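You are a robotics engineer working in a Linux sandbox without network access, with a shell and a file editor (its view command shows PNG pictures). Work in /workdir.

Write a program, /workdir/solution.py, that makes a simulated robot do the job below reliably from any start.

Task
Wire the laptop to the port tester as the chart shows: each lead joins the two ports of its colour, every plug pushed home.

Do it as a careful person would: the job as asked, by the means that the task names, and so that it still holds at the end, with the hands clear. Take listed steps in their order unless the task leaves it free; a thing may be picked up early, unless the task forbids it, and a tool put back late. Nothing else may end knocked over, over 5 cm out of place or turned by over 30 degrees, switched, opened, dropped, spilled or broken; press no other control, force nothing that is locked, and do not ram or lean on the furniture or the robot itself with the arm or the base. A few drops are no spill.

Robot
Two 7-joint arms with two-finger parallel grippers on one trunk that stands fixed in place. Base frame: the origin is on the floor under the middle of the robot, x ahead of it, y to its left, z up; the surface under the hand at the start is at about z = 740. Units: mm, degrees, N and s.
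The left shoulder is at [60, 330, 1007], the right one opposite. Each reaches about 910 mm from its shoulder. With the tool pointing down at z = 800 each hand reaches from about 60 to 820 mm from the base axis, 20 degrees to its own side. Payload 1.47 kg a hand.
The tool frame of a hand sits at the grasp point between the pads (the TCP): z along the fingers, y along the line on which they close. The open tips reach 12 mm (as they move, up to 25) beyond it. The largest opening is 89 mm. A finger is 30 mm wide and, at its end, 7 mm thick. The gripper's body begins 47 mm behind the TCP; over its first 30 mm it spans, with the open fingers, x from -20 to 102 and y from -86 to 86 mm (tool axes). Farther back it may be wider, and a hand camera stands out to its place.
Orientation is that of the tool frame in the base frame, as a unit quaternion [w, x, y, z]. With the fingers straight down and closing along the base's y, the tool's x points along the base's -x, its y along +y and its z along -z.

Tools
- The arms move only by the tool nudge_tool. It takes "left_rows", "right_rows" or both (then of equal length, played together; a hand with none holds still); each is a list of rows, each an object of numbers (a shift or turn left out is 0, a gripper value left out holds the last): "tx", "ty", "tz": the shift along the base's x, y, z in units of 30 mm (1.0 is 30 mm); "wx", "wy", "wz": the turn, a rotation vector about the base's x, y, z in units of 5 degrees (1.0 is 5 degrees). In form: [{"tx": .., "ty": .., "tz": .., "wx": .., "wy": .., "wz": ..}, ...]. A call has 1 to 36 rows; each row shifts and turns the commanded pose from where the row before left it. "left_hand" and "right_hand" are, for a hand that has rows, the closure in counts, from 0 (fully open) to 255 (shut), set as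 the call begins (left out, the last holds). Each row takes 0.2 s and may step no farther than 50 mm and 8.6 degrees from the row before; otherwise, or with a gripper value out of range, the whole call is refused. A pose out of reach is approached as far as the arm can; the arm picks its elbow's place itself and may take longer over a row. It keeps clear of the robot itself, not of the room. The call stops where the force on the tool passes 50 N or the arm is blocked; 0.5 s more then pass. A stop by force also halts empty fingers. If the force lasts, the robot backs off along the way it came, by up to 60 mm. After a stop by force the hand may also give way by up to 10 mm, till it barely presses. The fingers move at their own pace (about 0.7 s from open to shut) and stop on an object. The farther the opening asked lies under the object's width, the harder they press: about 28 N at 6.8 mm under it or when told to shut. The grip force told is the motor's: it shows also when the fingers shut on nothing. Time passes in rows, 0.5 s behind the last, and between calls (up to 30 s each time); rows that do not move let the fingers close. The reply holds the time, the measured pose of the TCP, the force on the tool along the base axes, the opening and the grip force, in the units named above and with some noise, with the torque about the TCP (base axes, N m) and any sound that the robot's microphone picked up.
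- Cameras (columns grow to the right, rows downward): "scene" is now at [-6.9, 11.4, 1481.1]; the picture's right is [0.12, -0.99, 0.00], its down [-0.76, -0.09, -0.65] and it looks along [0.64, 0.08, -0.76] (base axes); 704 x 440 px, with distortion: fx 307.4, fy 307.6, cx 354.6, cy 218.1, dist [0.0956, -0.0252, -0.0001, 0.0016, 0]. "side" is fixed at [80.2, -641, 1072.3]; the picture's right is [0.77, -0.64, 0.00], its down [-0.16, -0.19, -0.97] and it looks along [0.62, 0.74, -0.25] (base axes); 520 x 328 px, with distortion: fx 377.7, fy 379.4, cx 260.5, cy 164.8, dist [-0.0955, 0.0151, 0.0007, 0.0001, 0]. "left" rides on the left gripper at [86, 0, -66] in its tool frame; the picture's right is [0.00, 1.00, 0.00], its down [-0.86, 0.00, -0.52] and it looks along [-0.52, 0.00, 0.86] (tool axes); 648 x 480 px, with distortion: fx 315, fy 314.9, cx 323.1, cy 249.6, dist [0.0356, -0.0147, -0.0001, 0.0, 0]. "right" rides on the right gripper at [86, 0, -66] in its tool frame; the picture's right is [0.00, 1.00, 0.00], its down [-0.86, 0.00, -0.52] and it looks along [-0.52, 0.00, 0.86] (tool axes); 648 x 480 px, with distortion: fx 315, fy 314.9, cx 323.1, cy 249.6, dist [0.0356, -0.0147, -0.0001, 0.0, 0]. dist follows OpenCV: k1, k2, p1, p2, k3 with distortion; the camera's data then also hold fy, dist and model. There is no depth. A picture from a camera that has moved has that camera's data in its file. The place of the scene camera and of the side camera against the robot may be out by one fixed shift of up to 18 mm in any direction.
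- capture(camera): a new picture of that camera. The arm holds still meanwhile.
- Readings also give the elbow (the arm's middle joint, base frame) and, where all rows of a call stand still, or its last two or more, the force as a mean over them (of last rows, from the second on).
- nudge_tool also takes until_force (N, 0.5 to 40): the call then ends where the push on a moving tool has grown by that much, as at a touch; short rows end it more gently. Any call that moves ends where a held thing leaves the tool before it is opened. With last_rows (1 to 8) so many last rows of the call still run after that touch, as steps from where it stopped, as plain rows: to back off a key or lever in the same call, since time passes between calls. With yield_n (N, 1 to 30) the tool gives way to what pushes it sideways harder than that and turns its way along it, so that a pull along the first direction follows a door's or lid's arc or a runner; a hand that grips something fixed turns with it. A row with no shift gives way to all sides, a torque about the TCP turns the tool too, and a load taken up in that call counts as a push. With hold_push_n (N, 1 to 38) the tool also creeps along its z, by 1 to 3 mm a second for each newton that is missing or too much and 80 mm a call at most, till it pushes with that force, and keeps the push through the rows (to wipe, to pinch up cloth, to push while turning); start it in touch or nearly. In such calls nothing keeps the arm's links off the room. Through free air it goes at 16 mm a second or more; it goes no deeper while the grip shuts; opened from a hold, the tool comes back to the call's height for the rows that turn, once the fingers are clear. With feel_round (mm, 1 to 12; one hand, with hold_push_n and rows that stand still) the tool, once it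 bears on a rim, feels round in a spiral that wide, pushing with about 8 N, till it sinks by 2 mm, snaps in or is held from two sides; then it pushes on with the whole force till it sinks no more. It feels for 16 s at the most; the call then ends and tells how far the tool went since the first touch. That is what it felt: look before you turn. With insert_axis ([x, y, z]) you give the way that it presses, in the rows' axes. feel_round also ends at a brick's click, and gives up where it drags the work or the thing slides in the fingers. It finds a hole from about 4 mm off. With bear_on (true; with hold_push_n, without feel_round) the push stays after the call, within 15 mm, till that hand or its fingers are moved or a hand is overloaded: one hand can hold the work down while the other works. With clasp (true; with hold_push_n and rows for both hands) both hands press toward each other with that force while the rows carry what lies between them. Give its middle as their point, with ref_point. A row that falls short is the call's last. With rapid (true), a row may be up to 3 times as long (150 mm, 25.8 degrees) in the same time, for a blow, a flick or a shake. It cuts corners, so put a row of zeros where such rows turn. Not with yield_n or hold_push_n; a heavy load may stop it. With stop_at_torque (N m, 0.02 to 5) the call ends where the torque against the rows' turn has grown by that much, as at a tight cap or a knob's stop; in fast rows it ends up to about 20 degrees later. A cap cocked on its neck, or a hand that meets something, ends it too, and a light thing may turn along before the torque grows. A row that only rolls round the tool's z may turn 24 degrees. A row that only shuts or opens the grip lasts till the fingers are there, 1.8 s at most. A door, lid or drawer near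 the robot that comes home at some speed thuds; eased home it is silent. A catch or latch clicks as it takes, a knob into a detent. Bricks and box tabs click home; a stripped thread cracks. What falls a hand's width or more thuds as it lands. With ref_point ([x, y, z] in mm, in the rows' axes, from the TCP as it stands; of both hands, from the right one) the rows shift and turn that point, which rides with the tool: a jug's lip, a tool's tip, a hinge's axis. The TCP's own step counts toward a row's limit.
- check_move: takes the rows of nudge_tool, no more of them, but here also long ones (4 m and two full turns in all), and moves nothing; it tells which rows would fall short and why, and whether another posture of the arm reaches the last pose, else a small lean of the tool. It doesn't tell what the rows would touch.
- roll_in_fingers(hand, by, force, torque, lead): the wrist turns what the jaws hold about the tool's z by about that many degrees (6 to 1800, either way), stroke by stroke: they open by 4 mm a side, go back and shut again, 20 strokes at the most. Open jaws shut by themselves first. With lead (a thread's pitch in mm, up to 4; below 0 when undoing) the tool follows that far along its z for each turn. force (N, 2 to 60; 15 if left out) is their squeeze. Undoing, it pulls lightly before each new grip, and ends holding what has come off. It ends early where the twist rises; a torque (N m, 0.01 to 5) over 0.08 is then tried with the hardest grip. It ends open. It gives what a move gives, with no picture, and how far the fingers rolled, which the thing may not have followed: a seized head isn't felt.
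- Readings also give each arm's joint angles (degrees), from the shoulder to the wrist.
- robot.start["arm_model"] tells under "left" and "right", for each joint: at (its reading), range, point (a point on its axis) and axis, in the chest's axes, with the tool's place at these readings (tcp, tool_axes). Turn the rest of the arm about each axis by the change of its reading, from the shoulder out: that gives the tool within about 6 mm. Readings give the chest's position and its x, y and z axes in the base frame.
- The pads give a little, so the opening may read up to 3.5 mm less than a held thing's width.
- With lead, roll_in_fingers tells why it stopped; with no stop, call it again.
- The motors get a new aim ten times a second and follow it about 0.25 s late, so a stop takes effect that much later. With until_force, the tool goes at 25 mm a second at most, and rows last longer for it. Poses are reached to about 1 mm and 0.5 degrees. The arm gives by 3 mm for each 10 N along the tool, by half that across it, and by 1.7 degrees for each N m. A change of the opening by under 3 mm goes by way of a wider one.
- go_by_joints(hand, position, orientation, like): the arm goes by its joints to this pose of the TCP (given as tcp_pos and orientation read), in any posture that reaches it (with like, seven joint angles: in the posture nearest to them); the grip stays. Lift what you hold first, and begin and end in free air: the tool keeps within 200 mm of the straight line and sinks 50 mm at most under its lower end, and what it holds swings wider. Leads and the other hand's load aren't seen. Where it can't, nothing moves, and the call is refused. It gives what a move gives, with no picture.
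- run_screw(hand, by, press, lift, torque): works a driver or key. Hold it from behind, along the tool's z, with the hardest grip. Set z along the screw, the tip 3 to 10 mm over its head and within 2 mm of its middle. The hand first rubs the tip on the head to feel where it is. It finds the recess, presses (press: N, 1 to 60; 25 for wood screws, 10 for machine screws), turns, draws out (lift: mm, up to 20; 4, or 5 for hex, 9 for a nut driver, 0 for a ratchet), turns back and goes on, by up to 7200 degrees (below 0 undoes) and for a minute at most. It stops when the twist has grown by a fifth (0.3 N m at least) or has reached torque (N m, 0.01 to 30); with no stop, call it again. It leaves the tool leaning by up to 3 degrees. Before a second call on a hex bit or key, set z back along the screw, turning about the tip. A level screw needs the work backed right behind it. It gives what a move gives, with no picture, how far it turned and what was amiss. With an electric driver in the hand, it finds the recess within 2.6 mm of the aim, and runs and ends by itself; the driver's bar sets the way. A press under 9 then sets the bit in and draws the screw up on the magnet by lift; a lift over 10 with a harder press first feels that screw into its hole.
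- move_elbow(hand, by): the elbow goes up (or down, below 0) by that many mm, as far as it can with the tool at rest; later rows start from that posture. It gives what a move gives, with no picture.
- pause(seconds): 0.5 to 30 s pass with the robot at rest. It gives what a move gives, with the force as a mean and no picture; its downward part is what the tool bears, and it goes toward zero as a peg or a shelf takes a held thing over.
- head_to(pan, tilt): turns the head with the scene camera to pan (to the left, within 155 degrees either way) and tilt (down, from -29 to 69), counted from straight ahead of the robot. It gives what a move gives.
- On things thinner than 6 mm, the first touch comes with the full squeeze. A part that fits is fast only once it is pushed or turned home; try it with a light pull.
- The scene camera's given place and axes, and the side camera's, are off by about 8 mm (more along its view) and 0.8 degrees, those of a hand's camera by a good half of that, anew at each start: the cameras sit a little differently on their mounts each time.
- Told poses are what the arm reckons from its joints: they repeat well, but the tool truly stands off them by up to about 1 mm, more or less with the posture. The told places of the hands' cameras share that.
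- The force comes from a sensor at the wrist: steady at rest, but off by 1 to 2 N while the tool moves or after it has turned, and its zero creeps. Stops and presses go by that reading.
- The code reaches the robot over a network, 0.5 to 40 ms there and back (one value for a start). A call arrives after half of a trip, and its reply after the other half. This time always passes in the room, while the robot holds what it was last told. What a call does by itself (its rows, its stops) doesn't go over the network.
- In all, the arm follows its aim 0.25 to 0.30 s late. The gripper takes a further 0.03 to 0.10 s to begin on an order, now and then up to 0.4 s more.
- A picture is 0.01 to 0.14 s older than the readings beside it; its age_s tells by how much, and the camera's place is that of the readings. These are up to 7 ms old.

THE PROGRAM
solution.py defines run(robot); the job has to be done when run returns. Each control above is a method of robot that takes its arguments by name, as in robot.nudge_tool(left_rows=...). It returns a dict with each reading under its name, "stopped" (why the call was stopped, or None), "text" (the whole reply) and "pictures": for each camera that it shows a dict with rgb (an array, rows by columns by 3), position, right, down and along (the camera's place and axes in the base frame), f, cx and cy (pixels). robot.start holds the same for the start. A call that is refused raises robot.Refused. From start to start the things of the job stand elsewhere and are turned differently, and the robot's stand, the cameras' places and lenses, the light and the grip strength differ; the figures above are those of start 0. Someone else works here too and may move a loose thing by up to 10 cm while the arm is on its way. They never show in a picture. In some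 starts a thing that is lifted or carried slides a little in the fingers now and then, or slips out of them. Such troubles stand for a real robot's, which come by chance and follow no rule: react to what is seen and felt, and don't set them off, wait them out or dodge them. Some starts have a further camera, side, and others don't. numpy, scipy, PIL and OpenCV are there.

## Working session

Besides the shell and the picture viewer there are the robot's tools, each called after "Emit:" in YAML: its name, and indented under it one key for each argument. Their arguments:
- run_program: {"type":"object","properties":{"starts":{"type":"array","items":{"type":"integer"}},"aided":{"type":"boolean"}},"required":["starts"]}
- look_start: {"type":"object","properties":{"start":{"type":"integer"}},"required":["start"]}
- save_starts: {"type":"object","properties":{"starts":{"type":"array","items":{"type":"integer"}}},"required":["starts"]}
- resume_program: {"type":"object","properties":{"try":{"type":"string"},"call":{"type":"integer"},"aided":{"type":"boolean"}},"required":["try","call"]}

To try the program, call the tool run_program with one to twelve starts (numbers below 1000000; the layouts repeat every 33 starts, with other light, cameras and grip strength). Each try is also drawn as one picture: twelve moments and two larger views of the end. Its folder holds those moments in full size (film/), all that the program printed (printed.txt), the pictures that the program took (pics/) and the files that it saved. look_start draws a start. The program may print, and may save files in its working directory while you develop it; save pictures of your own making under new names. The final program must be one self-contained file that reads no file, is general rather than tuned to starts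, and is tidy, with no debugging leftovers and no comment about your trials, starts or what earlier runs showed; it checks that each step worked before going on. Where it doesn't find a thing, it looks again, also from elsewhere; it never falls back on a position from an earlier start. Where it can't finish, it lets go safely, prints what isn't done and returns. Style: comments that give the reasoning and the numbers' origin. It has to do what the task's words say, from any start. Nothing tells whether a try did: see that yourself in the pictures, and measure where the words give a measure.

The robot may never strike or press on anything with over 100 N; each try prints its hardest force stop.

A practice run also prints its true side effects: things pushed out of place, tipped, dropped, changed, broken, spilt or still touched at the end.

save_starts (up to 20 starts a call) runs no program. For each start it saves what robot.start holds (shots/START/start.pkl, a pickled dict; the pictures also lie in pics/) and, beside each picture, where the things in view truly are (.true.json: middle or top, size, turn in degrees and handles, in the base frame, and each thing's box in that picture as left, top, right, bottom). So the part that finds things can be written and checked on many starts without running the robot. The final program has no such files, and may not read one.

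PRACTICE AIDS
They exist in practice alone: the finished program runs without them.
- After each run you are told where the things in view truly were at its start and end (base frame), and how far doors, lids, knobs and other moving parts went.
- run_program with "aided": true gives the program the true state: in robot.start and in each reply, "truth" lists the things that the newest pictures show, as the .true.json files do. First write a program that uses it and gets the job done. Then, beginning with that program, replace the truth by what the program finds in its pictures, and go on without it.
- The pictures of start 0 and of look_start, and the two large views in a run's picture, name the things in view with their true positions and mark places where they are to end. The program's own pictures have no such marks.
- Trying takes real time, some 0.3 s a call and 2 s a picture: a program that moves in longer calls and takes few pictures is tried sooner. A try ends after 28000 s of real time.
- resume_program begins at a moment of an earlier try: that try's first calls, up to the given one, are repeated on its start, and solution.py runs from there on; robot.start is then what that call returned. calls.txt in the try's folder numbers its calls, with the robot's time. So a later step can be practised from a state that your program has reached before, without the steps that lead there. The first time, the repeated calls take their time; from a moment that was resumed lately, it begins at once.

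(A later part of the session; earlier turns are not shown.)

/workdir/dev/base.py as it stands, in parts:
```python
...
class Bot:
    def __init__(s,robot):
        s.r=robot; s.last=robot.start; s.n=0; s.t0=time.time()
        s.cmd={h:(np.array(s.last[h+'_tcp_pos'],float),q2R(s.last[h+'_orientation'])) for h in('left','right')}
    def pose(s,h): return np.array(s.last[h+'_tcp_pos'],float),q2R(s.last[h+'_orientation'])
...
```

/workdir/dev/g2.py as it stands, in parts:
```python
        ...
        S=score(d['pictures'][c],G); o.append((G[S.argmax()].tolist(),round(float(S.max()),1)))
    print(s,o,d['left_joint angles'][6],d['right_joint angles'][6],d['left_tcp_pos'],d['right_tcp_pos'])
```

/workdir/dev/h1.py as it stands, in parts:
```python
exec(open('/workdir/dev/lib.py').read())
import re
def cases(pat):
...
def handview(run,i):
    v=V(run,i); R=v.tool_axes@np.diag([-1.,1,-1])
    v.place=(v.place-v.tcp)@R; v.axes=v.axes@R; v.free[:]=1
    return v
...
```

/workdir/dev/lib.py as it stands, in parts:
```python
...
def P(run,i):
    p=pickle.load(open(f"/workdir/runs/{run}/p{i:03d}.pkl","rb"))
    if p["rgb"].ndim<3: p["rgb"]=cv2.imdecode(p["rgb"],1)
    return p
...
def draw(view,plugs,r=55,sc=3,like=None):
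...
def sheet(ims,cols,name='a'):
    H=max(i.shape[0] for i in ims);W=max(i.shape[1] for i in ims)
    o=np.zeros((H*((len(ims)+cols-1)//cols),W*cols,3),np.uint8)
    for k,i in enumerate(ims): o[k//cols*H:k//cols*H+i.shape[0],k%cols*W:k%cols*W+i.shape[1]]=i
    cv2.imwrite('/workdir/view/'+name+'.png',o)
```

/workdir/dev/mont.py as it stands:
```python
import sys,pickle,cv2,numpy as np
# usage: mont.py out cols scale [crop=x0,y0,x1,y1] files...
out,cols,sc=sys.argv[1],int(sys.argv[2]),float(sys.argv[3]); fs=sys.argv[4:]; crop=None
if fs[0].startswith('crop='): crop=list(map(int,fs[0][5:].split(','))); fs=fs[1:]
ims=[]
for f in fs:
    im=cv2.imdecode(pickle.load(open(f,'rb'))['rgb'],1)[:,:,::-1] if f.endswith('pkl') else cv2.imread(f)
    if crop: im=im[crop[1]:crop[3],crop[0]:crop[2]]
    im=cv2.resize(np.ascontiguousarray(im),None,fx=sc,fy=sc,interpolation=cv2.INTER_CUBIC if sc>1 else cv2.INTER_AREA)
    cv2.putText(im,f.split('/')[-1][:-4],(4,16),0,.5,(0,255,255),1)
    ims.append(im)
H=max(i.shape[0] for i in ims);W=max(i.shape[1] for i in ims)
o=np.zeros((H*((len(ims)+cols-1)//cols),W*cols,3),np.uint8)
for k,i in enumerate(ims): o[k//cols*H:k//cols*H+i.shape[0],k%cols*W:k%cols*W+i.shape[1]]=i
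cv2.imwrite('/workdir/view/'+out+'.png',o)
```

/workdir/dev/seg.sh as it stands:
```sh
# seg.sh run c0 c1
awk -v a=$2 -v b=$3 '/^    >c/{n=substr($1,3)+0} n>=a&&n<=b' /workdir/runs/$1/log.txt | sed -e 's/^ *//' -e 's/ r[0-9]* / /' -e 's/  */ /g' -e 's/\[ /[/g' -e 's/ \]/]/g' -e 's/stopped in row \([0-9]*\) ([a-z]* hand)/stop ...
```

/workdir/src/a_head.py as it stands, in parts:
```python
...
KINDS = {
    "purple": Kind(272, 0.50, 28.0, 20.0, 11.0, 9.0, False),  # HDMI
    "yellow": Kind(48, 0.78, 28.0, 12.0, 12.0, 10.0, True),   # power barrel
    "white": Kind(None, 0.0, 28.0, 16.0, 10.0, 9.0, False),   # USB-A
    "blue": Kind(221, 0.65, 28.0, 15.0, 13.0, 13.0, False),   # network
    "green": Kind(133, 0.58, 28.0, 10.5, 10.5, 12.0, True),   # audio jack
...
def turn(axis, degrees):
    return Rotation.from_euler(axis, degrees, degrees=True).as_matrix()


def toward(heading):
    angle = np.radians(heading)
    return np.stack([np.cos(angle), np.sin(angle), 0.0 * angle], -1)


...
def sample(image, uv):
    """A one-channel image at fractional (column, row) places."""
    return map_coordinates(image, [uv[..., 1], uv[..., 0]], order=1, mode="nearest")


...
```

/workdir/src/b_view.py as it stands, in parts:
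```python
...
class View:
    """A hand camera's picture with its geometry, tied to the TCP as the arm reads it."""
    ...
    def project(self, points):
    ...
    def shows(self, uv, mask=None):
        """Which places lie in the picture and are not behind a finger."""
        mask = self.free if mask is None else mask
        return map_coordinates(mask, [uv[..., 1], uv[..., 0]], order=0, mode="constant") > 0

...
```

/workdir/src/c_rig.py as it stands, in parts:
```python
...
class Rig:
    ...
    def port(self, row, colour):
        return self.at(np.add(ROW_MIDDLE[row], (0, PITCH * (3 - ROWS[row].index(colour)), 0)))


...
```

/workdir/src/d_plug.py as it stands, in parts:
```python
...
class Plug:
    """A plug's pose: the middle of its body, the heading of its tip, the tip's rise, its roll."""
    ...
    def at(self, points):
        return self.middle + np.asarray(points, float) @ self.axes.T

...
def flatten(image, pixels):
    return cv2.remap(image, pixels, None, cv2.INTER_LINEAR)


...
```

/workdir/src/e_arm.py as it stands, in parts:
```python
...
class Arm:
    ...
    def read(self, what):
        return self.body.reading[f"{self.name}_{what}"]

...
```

View /workdir/view/a.png

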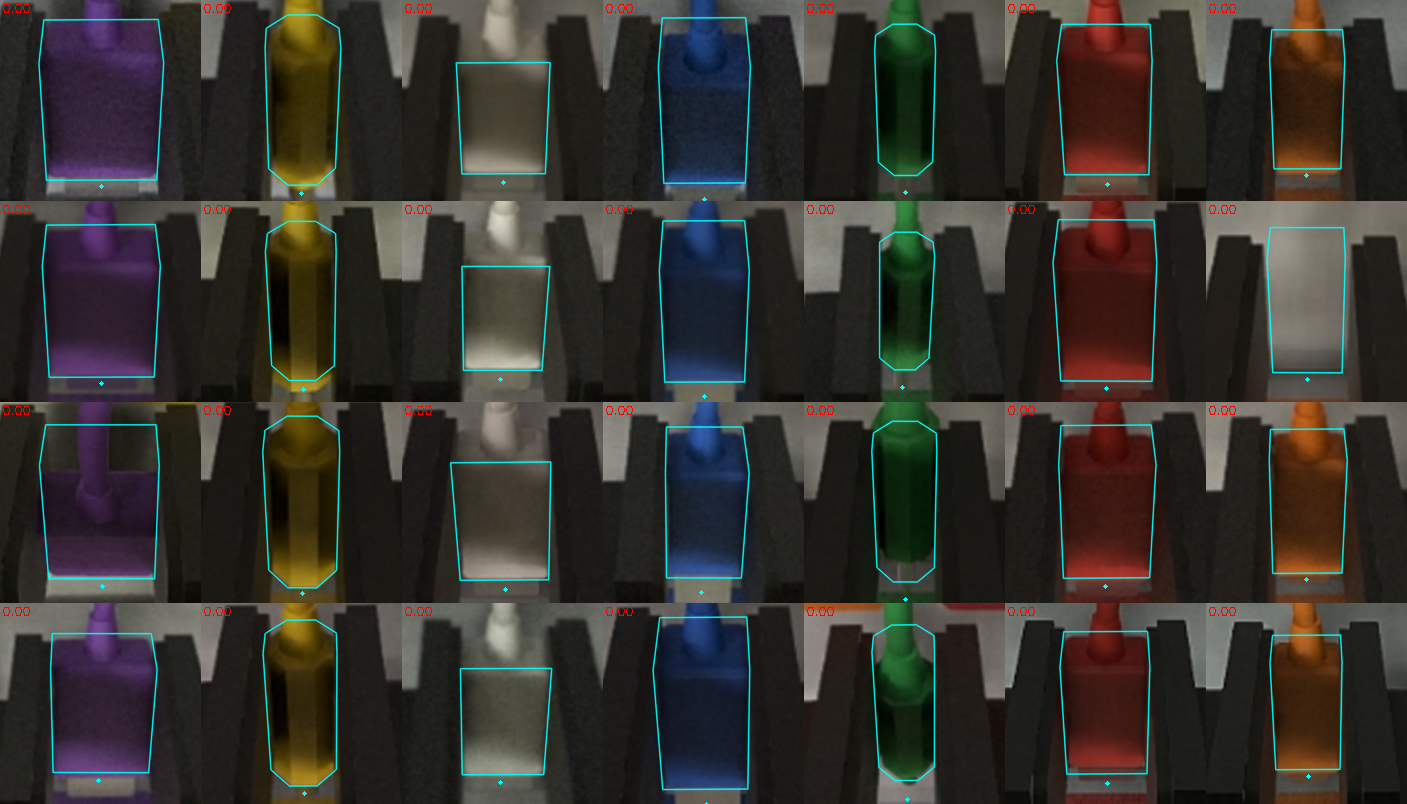

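```bash
cd /workdir && cat > dev/h2.py <<'E'
__name__='x'
exec(open('/workdir/dev/h1.py').read())
def rims(kind):
    """points on the front top rim, rear bottom rim, rear top rim"""
    w,h,l=kind.width/2,kind.height/2,kind.length/2
    def rim(x,ys,up): return [(x,s*y,up*(np.sqrt(w*w-y*y) if kind.round else h)) for y in ys for s in(-1,1)]
    outer=np.linspace(3.6,w-1,5)
    return np.array([rim(l,np.linspace(0.5,w-1,5),1),rim(-l,outer,-1),rim(-l,outer,1)])
def inhand(v,p0):
    lg=cv2.GaussianBlur(np.log(v.rgb+12),(0,0),0.8)
    g=np.gradient(lg,axis=0)
    ray=p0.middle-v.place; ray[1]=0; ray/=np.linalg.norm(ray); across=np.array([-ray[2],0,ray[0]])
    sh=np.arange(-7,7.01,0.2); rs=np.arange(-45,30.1,1.5); R=rims(p0.kind)
    pivot=np.array([p0.kind.length/2,0,p0.kind.height/2]); front=p0.at(pivot)
    pts=np.array([(R-pivot)@turn('y',-r).T for r in rs])[None]+front+sh[:,None,None,None,None]*across
    uv=v.project(pts)
    e=np.stack([sample(g[...,k],uv).mean(-1) for k in range(3)],-1)
    lum=e.mean(-1); chroma=e-lum[...,None]
    if p0.kind.hue is None:
        s=np.sqrt(np.maximum(-lum[...,0],0))+0.7*np.sqrt(abs(lum[...,1]))+0.7*np.sqrt(abs(lum[...,2]))
    else:
        c=cv2.cvtColor(np.float32([[[p0.kind.hue,p0.kind.sat,1]]]),cv2.COLOR_HSV2RGB)[0,0]; c=np.log(c); c-=c.mean(); c/=np.linalg.norm(c)
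        t=chroma@c
        s=np.sqrt(np.maximum(-t[...,0],0))+np.sqrt(np.maximum(t[...,1],0))+0.4*np.sqrt(abs(lum[...,2]))
    s2=s-0.003*(sh[:,None])**2/2-0.002*abs(rs-p0.rise)
    i,j=np.unravel_index(s2.argmax(),s.shape)
    mid=front+sh[i]*across-turn('y',-rs[j])@pivot
    return Plug(p0.colour,(*mid,0,rs[j],0),s[i,j]),sh[i]
C=cases('011_*'); ims=[]
for col in KINDS:
    o=[]
    for c in [c for c in C if c['col']==col]:
        r=[]
        for k in (0,1):
            v=handview(c['run'],c['pics'][k]); p0=Plug(col,(-c['off'][0],0,-c['off'][2],0,0,0)); p,s=inhand(v,p0); r.append('%.1f,%.0f'%(s,p.rise))
            if col=='white' or abs(p.rise)>14 and k or abs(s)>1.5 and k: ims.append(draw(v,[p],r=48,sc=1.65))
        o.append('%s:%d %s %s%s'%(c['run'][9:],c['pics'][1],*r,'' if c['snap'] else ' X'))
    print(col,' | '.join(o))
sheet(ims,9)
E
python dev/h2.py
```

```text
purple 1:23 -0.6,-6 -0.4,-8 | 1:38 -0.6,-6 -0.4,-2 | 22:23 -2.2,-6 -1.4,-4 X | 3:78 -0.4,-4 0.0,-4 | 3:93 -0.2,-6 -1.2,-2 X | 3:99 -0.4,-28 -0.6,-30 X | 3:105 -0.4,-27 -0.4,-28 X | 6:48 0.8,-6 1.0,-2 | 6:63 0.0,-4 -0.2,-8 | 8:23 0.0,-6 -0.8,-10 | 8:44 0.4,-4 0.4,-6 | 9:48 -0.2,-6 0.0,-8 | 9:53 0.8,-4 0.6,-6
yellow 1:28 -0.8,-8 -0.4,-6 | 1:115 -0.6,-3 0.4,-6 | 22:28 -0.4,-3 0.2,-4 | 3:23 -0.8,-4 1.8,4 | 3:88 0.4,4 -0.6,-4 | 6:23 -0.2,-3 0.2,-4 | 6:53 1.0,3 0.2,-6 | 8:28 -0.2,-4 0.0,-6 | 8:34 -1.2,-3 -1.2,-8 | 9:38 -0.2,-4 0.4,-4
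white 1:33 -0.8,22 -0.4,-3 | 3:28 0.0,-3 -0.2,-32 | 3:120 -4.2,-3 5.0,-40 X | 6:28 -3.0,9 -0.2,0 | 6:95 0.0,-4 0.2,-4 | 8:39 -0.2,22 -0.2,-8 | 8:64 -0.2,-6 0.0,-4 | 9:23 0.4,-4 0.2,-3
blue 1:43 0.0,-6 0.0,-6 | 1:48 0.6,-10 0.4,-14 X | 22:33 -2.8,4 -2.8,3 X | 3:33 -0.2,-4 0.0,-8 | 3:83 -0.4,-6 -0.4,-6 | 6:33 -0.4,-6 -0.4,-9 | 6:58 -0.4,-8 -0.4,-8 | 8:49 -0.2,-4 -0.2,-9 | 8:54 -0.6,-8 -0.8,-9 | 9:28 -0.2,-4 -0.2,-8
green 22:47 -2.6,-6 -3.0,30 X | 3:110 0.0,-2 0.4,-2 | 3:130 -0.4,-3 -0.4,-4 | 6:68 0.4,-8 0.6,-8 X | 6:74 -0.2,-12 0.4,-10 X | 6:80 -3.4,-3 -3.4,-2 X | 8:59 -0.2,-4 0.2,-2 | 8:93 -0.6,-20 -0.2,-20 X | 8:99 -0.6,-15 -0.4,-18 X | 8:105 0.0,-3 0.2,-4 | 9:82 0.0,6 0.2,-6 | 9:92 -0.4,-3 -0.4,-6
red 1:54 -0.6,-8 -0.2,-4 | 3:38 -0.2,-8 -0.2,-4 | 3:115 -0.2,-6 -0.2,-6 | 6:38 0.0,-6 0.2,-6 | 6:85 -0.2,-6 -0.2,-4 | 8:69 0.2,-4 0.6,-6 | 8:78 0.2,-8 0.2,-8 | 9:33 0.2,-8 -1.4,-12 | 9:114 -0.2,-12 -0.4,-15
orange 1:59 0.0,0 0.2,-2 | 22:56 0.8,0 0.8,-3 | 3:125 -0.2,-4 -0.2,-4 | 6:43 0.2,8 1.2,-45 X | 6:90 0.6,0 1.0,-2 | 8:83 0.0,0 0.2,-3 | 8:88 0.8,-2 0.6,-4 | 9:43 0.4,-3 0.6,-4 | 9:87 0.4,0 0.0,-4
```

View /workdir/view/a.png

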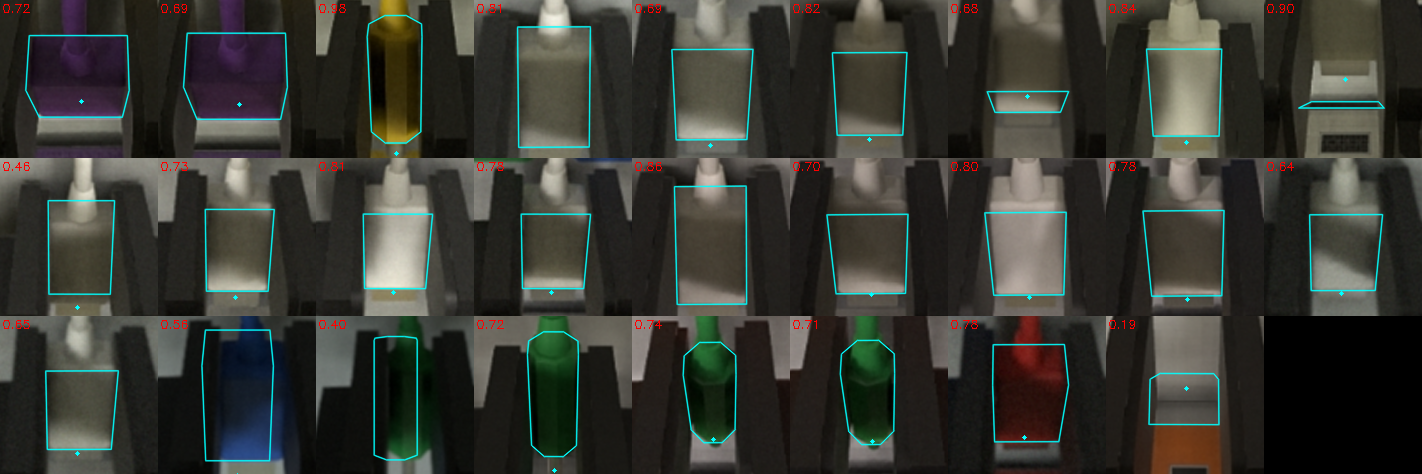

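```bash
cd /workdir && python dev/br.py 011_start1 011_start9 | cut -c1-150; cd runs; python ../dev/mont.py a 4 0.55 011_start3/p04{0,1,2}.pkl 011_start6/p04{1,2}.pkl 011_start6/p09{7,8}.pkl 011_start1/p046.pkl; cd ..; sh dev/seg.sh 011_start6 138 142 250
```

```text
== 011_start1
   ok l purple T;   ok r yellow T;   ok l white T;   ok r purple L;   ok l blue T;p45 c151 r blue L t4.0 w15.1 in2 s3.8 NOSNAP SETDOWN
   ok r red T;   ok r orange T;p61 c219 r blue L t0.1 w13.2 SETDOWN
p65 c237 r blue L t-0.1 w13.2 SETDOWN
p69 c252 r blue L t-0.1 w13.2 SETDOWN
p73 c267 r blue L t-0.1 w13.2 SETDOWN
p77 c282 l blue L t0.2 w13.2 SETDOWN
p81 c297 r blue L t0.1 w13.2 SETDOWN
p85 c312 l blue L t0.2 w12.7 SETDOWN
p89 c327 r blue L t-0.1 w13.2 SETDOWN
p93 c342 l blue L t0.1 w12.7 SETDOWN
p97 c357 r blue L t-0.1 w13.2 SETDOWN
p101 c372 l yellow L CABLE t0.2 w3.1 SETDOWN
p104 c386 l yellow L t9.8 w0.0 SETBACK the fingers don't hold what they should
p108 c399 l yellow L t9.6 w0.0 SETBACK the fingers don't hold what they should
   ok l yellow L;p117 c431 l blue L t0.4 w12.7 SETDOWN
p121 c446 r blue L t0.2 w13.2 SETDOWN

== 011_start9
   ok l white T;   ok l blue T;   ok r red T;   ok r yellow T;   ok r orange T;   ok l purple T;   ok l purple L;p55 c194 l yellow L t1.8 w6.1 SETBACK
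p60 c210 l blue L SETBACK it is no longer where it was seen
p64 c219 l blue L SETBACK it is no longer where it was seen
p68 c228 l blue L SETBACK it is no longer where it was seen
p72 c237 l yellow L CABLE t-0.1 w7.2 SETBACK the fingers don't hold what they should
p76 c250 l green T CABLE t0.1 w3.6 SETDOWN
   ok l green T;   ok r orange L;   ok r green L;p94 c325 l yellow L t1.9 w0.0 SETBACK the fingers don't hold what they should
p100 c342 l yellow L t1.8 w0.0 SETBACK the fingers don't hold what they should
p104 c355 l red L t9.8 w2.9 SETBACK the fingers don't hold what they should
p108 c368 l red L CABLE t0.0 w3.6 SETDOWN
   ok l red L;p116 c401 l yellow L t9.7 w0.0 SETBACK the fingers don't hold what they should
p120 c414 l yellow L t1.8 w0.0 SETBACK the fingers don't hold what they should
p125 c429 r white L CABLE t0.1 w3.2 SETDOWN

>c138 t281 r [480.8 -158.6 774.6] h-184 e [0.2 0. 0.3] [0.1 -0.1 0.1] F [2.2, -1.5, -2.3] w 20.7 [31 17 -9 132 5 31 23] 
>c139 t283 r [480.9 -158.6 762.7] h-184 e [0.9 0.4 6.3] [0.2 -0.2 -0.1] F [0.1, -0.6, 1.9] w 20.7 [31 18 -9 132 5 30 23] stop7: touch
>c140 t284 r [481.8 -158.2 769.7] h-184 e [-1. -0.9 -0.2] [-0. 0. 0.] F [0.5, 0.0, 0.6] w 20.7 [31 17 -9 132 5 30 23] 
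>c141 t285 r [481.6 -158.4 769.7] h-184 e [-0.2 0.7 4.] [0.1 -0. 0.] F [-0.2, 1.4, 4.9] w 13.9 [31 17 -9 132 5 31 23] stops so far: 1, the hardest at 50 N | stop1: the force on the tool passed its limit at 50 N (the readings are from after the stop);
# grasp orange touched 3.4 w 13.9
# offset [-4.62 0. 29.38]
pic p042 right
# lay 19.33 [466.39 -390.39 740.3] -33.28 67.0 275.0 45.56
```

View /workdir/view/a.png

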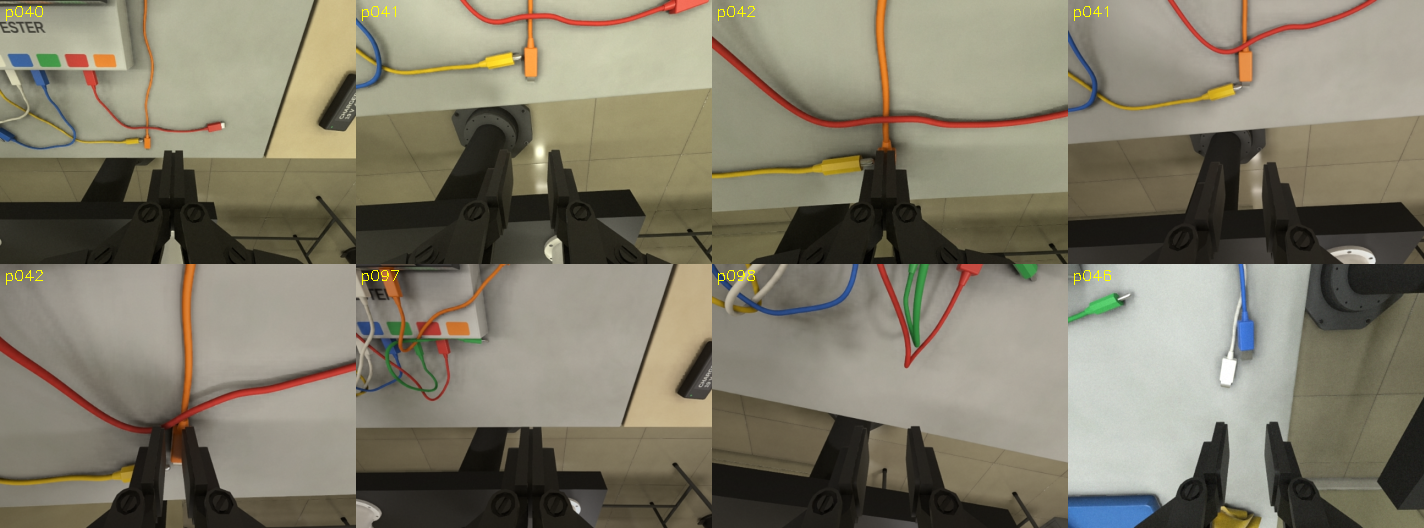

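```bash
cd /workdir && cat dev/lay.py; python dev/lay.py '011_*' 2>&1 | head -50
```

```text
import json,glob,pickle,numpy as np,cv2
for s in range(33):
    T={}
    for f in glob.glob(f'shots/{s}/pics/*.true.json'):
        for t in json.load(open(f))['things']:
            T[(t['name'],tuple(t.get('centre',t.get('top',[0]))))]=t
    print('==',s)
    for k in sorted(T):
        t=T[k]
        if 'lead' in k[0]: continue
        print('  ',k,t.get('size'),t.get('yaw'),t.get('tilt'),t.get('foot_top_z'))
    print('   leads',sorted(k[0] for k in T if 'lead' in k[0]))
ims=[]
for s in range(33):
    d=pickle.load(open(f'shots/{s}/start.pkl','rb'))
    im=d['pictures']['scene']['rgb'][:,:,::-1].copy()
    print(s,{c:(p['rgb'].shape,p['f']) for c,p in d['pictures'].items()},d['chest position'])
    cv2.putText(im,str(s),(10,30),0,1,(0,0,255),2)
    ims.append(cv2.resize(im,(704,440)))
for i in range(0,33,6):
    g=ims[i:i+6]
    while len(g)<6: g.append(g[0]*0)
    cv2.imwrite(f'view/sc{i//6}.png',np.vstack([np.hstack(g[j:j+2]) for j in (0,2,4)]))
== 0
   ('blue plug', (578.0, 482.0, 746.0)) [15.0, 13.0, 49.0] -101.0 90 [740.0, 753.0]
   ('blue plug', (879.0, 422.0, 746.0)) [15.0, 13.0, 49.0] -101.0 90 [740.0, 753.0]
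   ('purple plug', (456.0, 320.0, 745.0)) [20.0, 11.0, 45.0] -102.0 90 [740.0, 751.0]
   ('purple plug', (752.0, 256.0, 745.0)) [20.0, 11.0, 45.0] -102.0 90 [740.0, 751.0]
   ('red plug', (548.0, -346.0, 745.0)) [16.0, 10.0, 45.0] -64.0 90 [740.0, 750.0]
   ('red plug', (821.0, -215.0, 746.0)) [16.0, 10.0, 45.0] -64.0 87 [740.0, 752.0]
   ('white plug', (588.0, 373.0, 745.0)) [16.0, 10.0, 45.0] -68.0 90 [740.0, 750.0]
   ('white plug', (869.0, 485.0, 745.0)) [16.0, 10.0, 45.0] -68.0 90 [740.0, 750.0]
   ('yellow plug', (446.0, -263.0, 746.0)) [12.0, 12.0, 46.0] -79.0 90 [738.0, 754.0]
   ('yellow plug', (744.0, -203.0, 747.0)) [12.0, 12.0, 46.0] -78.0 88 [738.0, 755.0]
   leads ['blue lead', 'orange lead', 'purple lead', 'red lead', 'white lead', 'yellow lead']
== 1
   ('blue plug', (606.0, 322.0, 746.0)) [15.0, 13.0, 49.0] -90.0 90 [740.0, 753.0]
   ('blue plug', (913.0, 319.0, 746.0)) [15.0, 13.0, 49.0] -90.0 90 [740.0, 753.0]
   ('purple plug', (456.0, 173.0, 745.0)) [20.0, 11.0, 45.0] -95.0 90 [740.0, 751.0]
   ('purple plug', (758.0, 147.0, 745.0)) [20.0, 11.0, 45.0] -95.0 90 [740.0, 751.0]
   ('red plug', (518.0, -487.0, 745.0)) [16.0, 10.0, 45.0] -86.0 90 [740.0, 750.0]
   ('red plug', (820.0, -467.0, 745.0)) [16.0, 10.0, 45.0] -86.0 90 [740.0, 750.0]
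   ('white plug', (527.0, 264.0, 745.0)) [16.0, 10.0, 45.0] -88.0 90 [740.0, 750.0]
   ('white plug', (830.0, 277.0, 745.0)) [16.0, 10.0, 45.0] -88.0 90 [740.0, 750.0]
   ('yellow plug', (564.0, -366.0, 746.0)) [12.0, 12.0, 46.0] -84.0 90 [740.0, 752.0]
   ('yellow plug', (866.0, -337.0, 746.0)) [12.0, 12.0, 46.0] -84.0 90 [740.0, 752.0]
   leads ['blue lead', 'orange lead', 'purple lead', 'red lead', 'white lead', 'yellow lead']
== 2
   ('blue plug', (536.0, 346.0, 746.0)) [15.0, 13.0, 49.0] -89.0 90 [740.0, 753.0]
   ('blue plug', (843.0, 351.0, 746.0)) [15.0, 13.0, 49.0] -89.0 90 [740.0, 753.0]
   ('purple plug', (501.0, 69.0, 745.0)) [20.0, 11.0, 45.0] -83.0 90 [740.0, 751.0]
   ('purple plug', (801.0, 107.0, 745.0)) [20.0, 11.0, 45.0] -83.0 90 [740.0, 751.0]
   ('red plug', (457.0, -482.0, 745.0)) [16.0, 10.0, 45.0] -91.0 90 [740.0, 750.0]
   ('red plug', (760.0, -488.0, 745.0)) [16.0, 10.0, 45.0] -91.0 90 [740.0, 750.0]
   ('white plug', (556.0, 225.0, 745.0)) [16.0, 10.0, 45.0] -78.0 90 [740.0, 750.0]
   ('white plug', (852.0, 289.0, 745.0)) [16.0, 10.0, 45.0] -78.0 90 [740.0, 750.0]
   ('yellow plug', (531.0, -390.0, 746.0)) [12.0, 12.0, 46.0] -98.0 90 [740.0, 752.0]
   ('yellow plug', (832.0, -431.0, 746.0)) [12.0, 12.0, 46.0] -98.0 90 [740.0, 752.0]
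   leads ['blue lead', 'orange lead', 'purple lead', 'red lead', 'white lead', 'yellow lead']
== 3
   ('blue plug', (563.0, 377.0, 746.0)) [15.0, 13.0, 49.0] -104.0 90 [740.0, 753.0]
   ('blue plug', (861.0, 301.0, 746.0)) [15.0, 13.0, 49.0] -104.0 90 [740.0, 753.0]
   ('purple plug', (493.0, 101.0, 745.0)) [20.0, 11.0, 45.0] -86.0 90 [740.0, 751.0]
   ('purple plug', (795.0, 112.0, 745.0)) [20.0, 11.0, 45.0] -87.0 90 [740.0, 751.0]
   ('red plug', (583.0, -461.0, 745.0)) [16.0, 10.0, 45.0] -77.0 90 [740.0, 750.0]
   ('red plug', (879.0, -394.0, 745.0)) [16.0, 10.0, 45.0] -77.0 90 [740.0, 750.0]
   ('white plug', (581.0, 243.0, 745.0)) [16.0, 10.0, 45.0] -90.0 90 [740.0, 750.0]
   ('white plug', (884.0, 243.0, 745.0)) [16.0, 10.0, 45.0] -90.0 90 [740.0, 750.0]
   ('yellow plug', (498.0, -427.0, 746.0)) [12.0, 12.0, 46.0] -76.0 90 [740.0, 752.0]
   ('yellow plug', (793.0, -354.0, 746.0)) [12.0, 12.0, 46.0] -76.0 90 [740.0, 752.0]
   leads ['blue lead', 'orange lead', 'purple lead', 'red lead', 'white lead', 'yellow lead']
== 4
   ('blue plug', (470.0, 299.0, 746.0)) [15.0, 13.0, 49.0] -94.0 90 [740.0, 753.0]
```

```bash
cd /workdir && cat > dev/ly.py <<'E'
exec(open('/workdir/dev/lib.py').read())
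import re
rows=[]
for run in sorted(sum([glob.glob('/workdir/runs/'+a) for a in sys.argv[1:]],[])):
    L=open(run+'/log.txt').read().split('\n'); run=run.split('/')[-1]; lay=None; rig=None
    for l in L:
        w=l.split()
        if l.startswith('  pic'): pic=int(w[1][1:])
        if l.startswith('# JOB'):
            col=w[3]; arm=w[2][0]; rig=rig or Rig(*P(run,pic)['rig'])
        if l.startswith('# lay '): lay=list(map(float,re.findall(r'-?[\d.]+',l)))
        if l.startswith('# set down') or l.startswith('# SETB'): lay=None
        if l.startswith('# survey') and lay:
            m=re.search(col+r'\((-?\d+),(-?\d+),h(-?\d+)',l); port=rig.port('tester',col)
            s='%-6s %s %3s:%-3d head%4.0f run%4.0f plan(%4.0f,%4.0f)'%(col,arm,run[9:],pic,lay[4],lay[5],lay[1]-port[0],lay[2]-port[1])
            if m:
                x,y,h=map(float,m.groups()); t=np.array([x,y,0])+23*toward(h)-port; s+=' got(%4.0f,%4.0f) h%.0f'%(t[0],t[1],h)
            rows.append((arm,lay[5],s)); lay=None
for r in sorted(rows): print(r[2])
E
python dev/ly.py '011_start[13689]'
cat > dev/all.py <<'E'
exec(open('/workdir/dev/lib.py').read())
YC=[38,-112,-108,-110,-115,33,-10,38,89,-10,-10,-120,85,-121,-14,-10,-117,-16,-20,-8,-57,-110,-210,80,-18,-122,-118,-12,-10,-15,-112,-9,-110]
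ims=[]
for s in np.argsort(YC):
    d=pickle.load(open(f'/workdir/shots/{s}/start.pkl','rb'))
    x,y=np.meshgrid(np.arange(320,-240,-3.),np.arange(560,-500,-3.),indexing='ij'); pts=np.stack([x+610,y+YC[s],x*0+743],-1)
    out=np.zeros(x.shape+(3,),np.uint8)
    for cam in('scene','left','right'):
        p=d['pictures'][cam]; v=View(p,np.array(d['left_tcp_pos' if cam=='scene' else cam+'_tcp_pos']),89,np.zeros(6),np.ones(3))
        if cam=='scene': v.place=np.array(p['position']); v.free[:]=1
        uv=v.project(pts).astype(np.float32); ok=v.shows(uv); out[ok]=flatten(p['rgb'],uv)[:,:,::-1][ok]
    cv2.putText(out,'%d %d'%(s,YC[s]),(2,12),0,.45,(0,255,255)); ims.append(out)
sheet(ims,5)
E
python dev/all.py
```

```text
green  l   8:61  head  25 run -89 plan( -41, 275) got(-120, 257) h79
blue   l   3:35  head   1 run -85 plan( -52, 175) got(-124, 158) h42
blue   l   1:45  head   8 run -81 plan( -79, 272) got(-150, 251) h89
white  l   3:30  head  12 run -81 plan( -79, 272) got( -88, 259) h69
purple l   6:50  head  32 run -77 plan( -97, 267) got( -95, 235) h67
white  l   6:30  head  22 run -77 plan( -98, 267) got( -91, 255) h71
purple l   9:50  head  32 run -75 plan(-107, 265) got(-120, 212) h67
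blue   l   6:35  head   9 run -73 plan( -91, 179) got(-178, 203) h86
blue   l   8:51  head  27 run -73 plan(-113, 251) got(-124, 222) h72
white  l   1:35  head  10 run -73 plan(-117, 263) got(-123, 246) h78
green  l   3:112 head   1 run -71 plan(-126, 261) got(-140, 246) h83
green  l   9:84  head  11 run -69 plan(-135, 256) got(-168, 248) h96
white  l   8:41  head  32 run -67 plan(-143, 253) got(-144, 245) h84
blue   l   9:30  head   6 run -65 plan(-105, 147) got(-155, 217) h80
purple l   3:80  head  17 run -63 plan(-161, 246) got(-155, 224) h82
yellow l   8:30  head  30 run -63 plan(-132, 189) got(-190, 182) h292
purple l   1:25  head  67 run  67 plan(-124,-207) got(-190,-235) h259
white  l   9:25  head  69 run  69 plan(-121,-222) got(-124,-188) h115
purple l   8:25  head  81 run  81 plan( -79,-272) got( -94,-245) h290
red    r   9:35  head -81 run -81 plan( -73, 234) got( -67, 244) h60
orange r   6:45  head -33 run  67 plan(-144,-254) got(-160, -21) h173
yellow r   6:25  head  -3 run  69 plan(-103,-176) got(-151,-228) h280
orange r   3:127 head -47 run  71 plan(-126,-259) got(-128,-246) h280
orange r   8:85  head -21 run  71 plan(-126,-260) got(-132,-245) h278
yellow r   3:25  head -14 run  71 plan(-105,-200) got(-157,-237) h273
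red    r   8:71  head -13 run  73 plan(-106,-227) got(-107,-222) h300
yellow r   1:30  head -18 run  73 plan(-110,-239) got(-182, 515) h169
red    r   1:56  head -42 run  75 plan(-107,-266) got(-113,-248) h284
red    r   3:40  head -42 run  75 plan(-108,-265) got(-118,-246) h283
yellow r   9:40  head -11 run  83 plan( -68,-261) got(  -0, 454) h330
orange r   1:61  head -45 run  87 plan( -50,-262) got( -55,-243) h301
green  r   6:82  head -21 run  89 plan( -40,-226) got( -39,-243) h302
orange r   9:45  head -32 run  89 plan( -40,-250) got( -44,-237) h305
red    r   6:40  head -31 run  89 plan( -41,-276) got( -52,-239) h303
```

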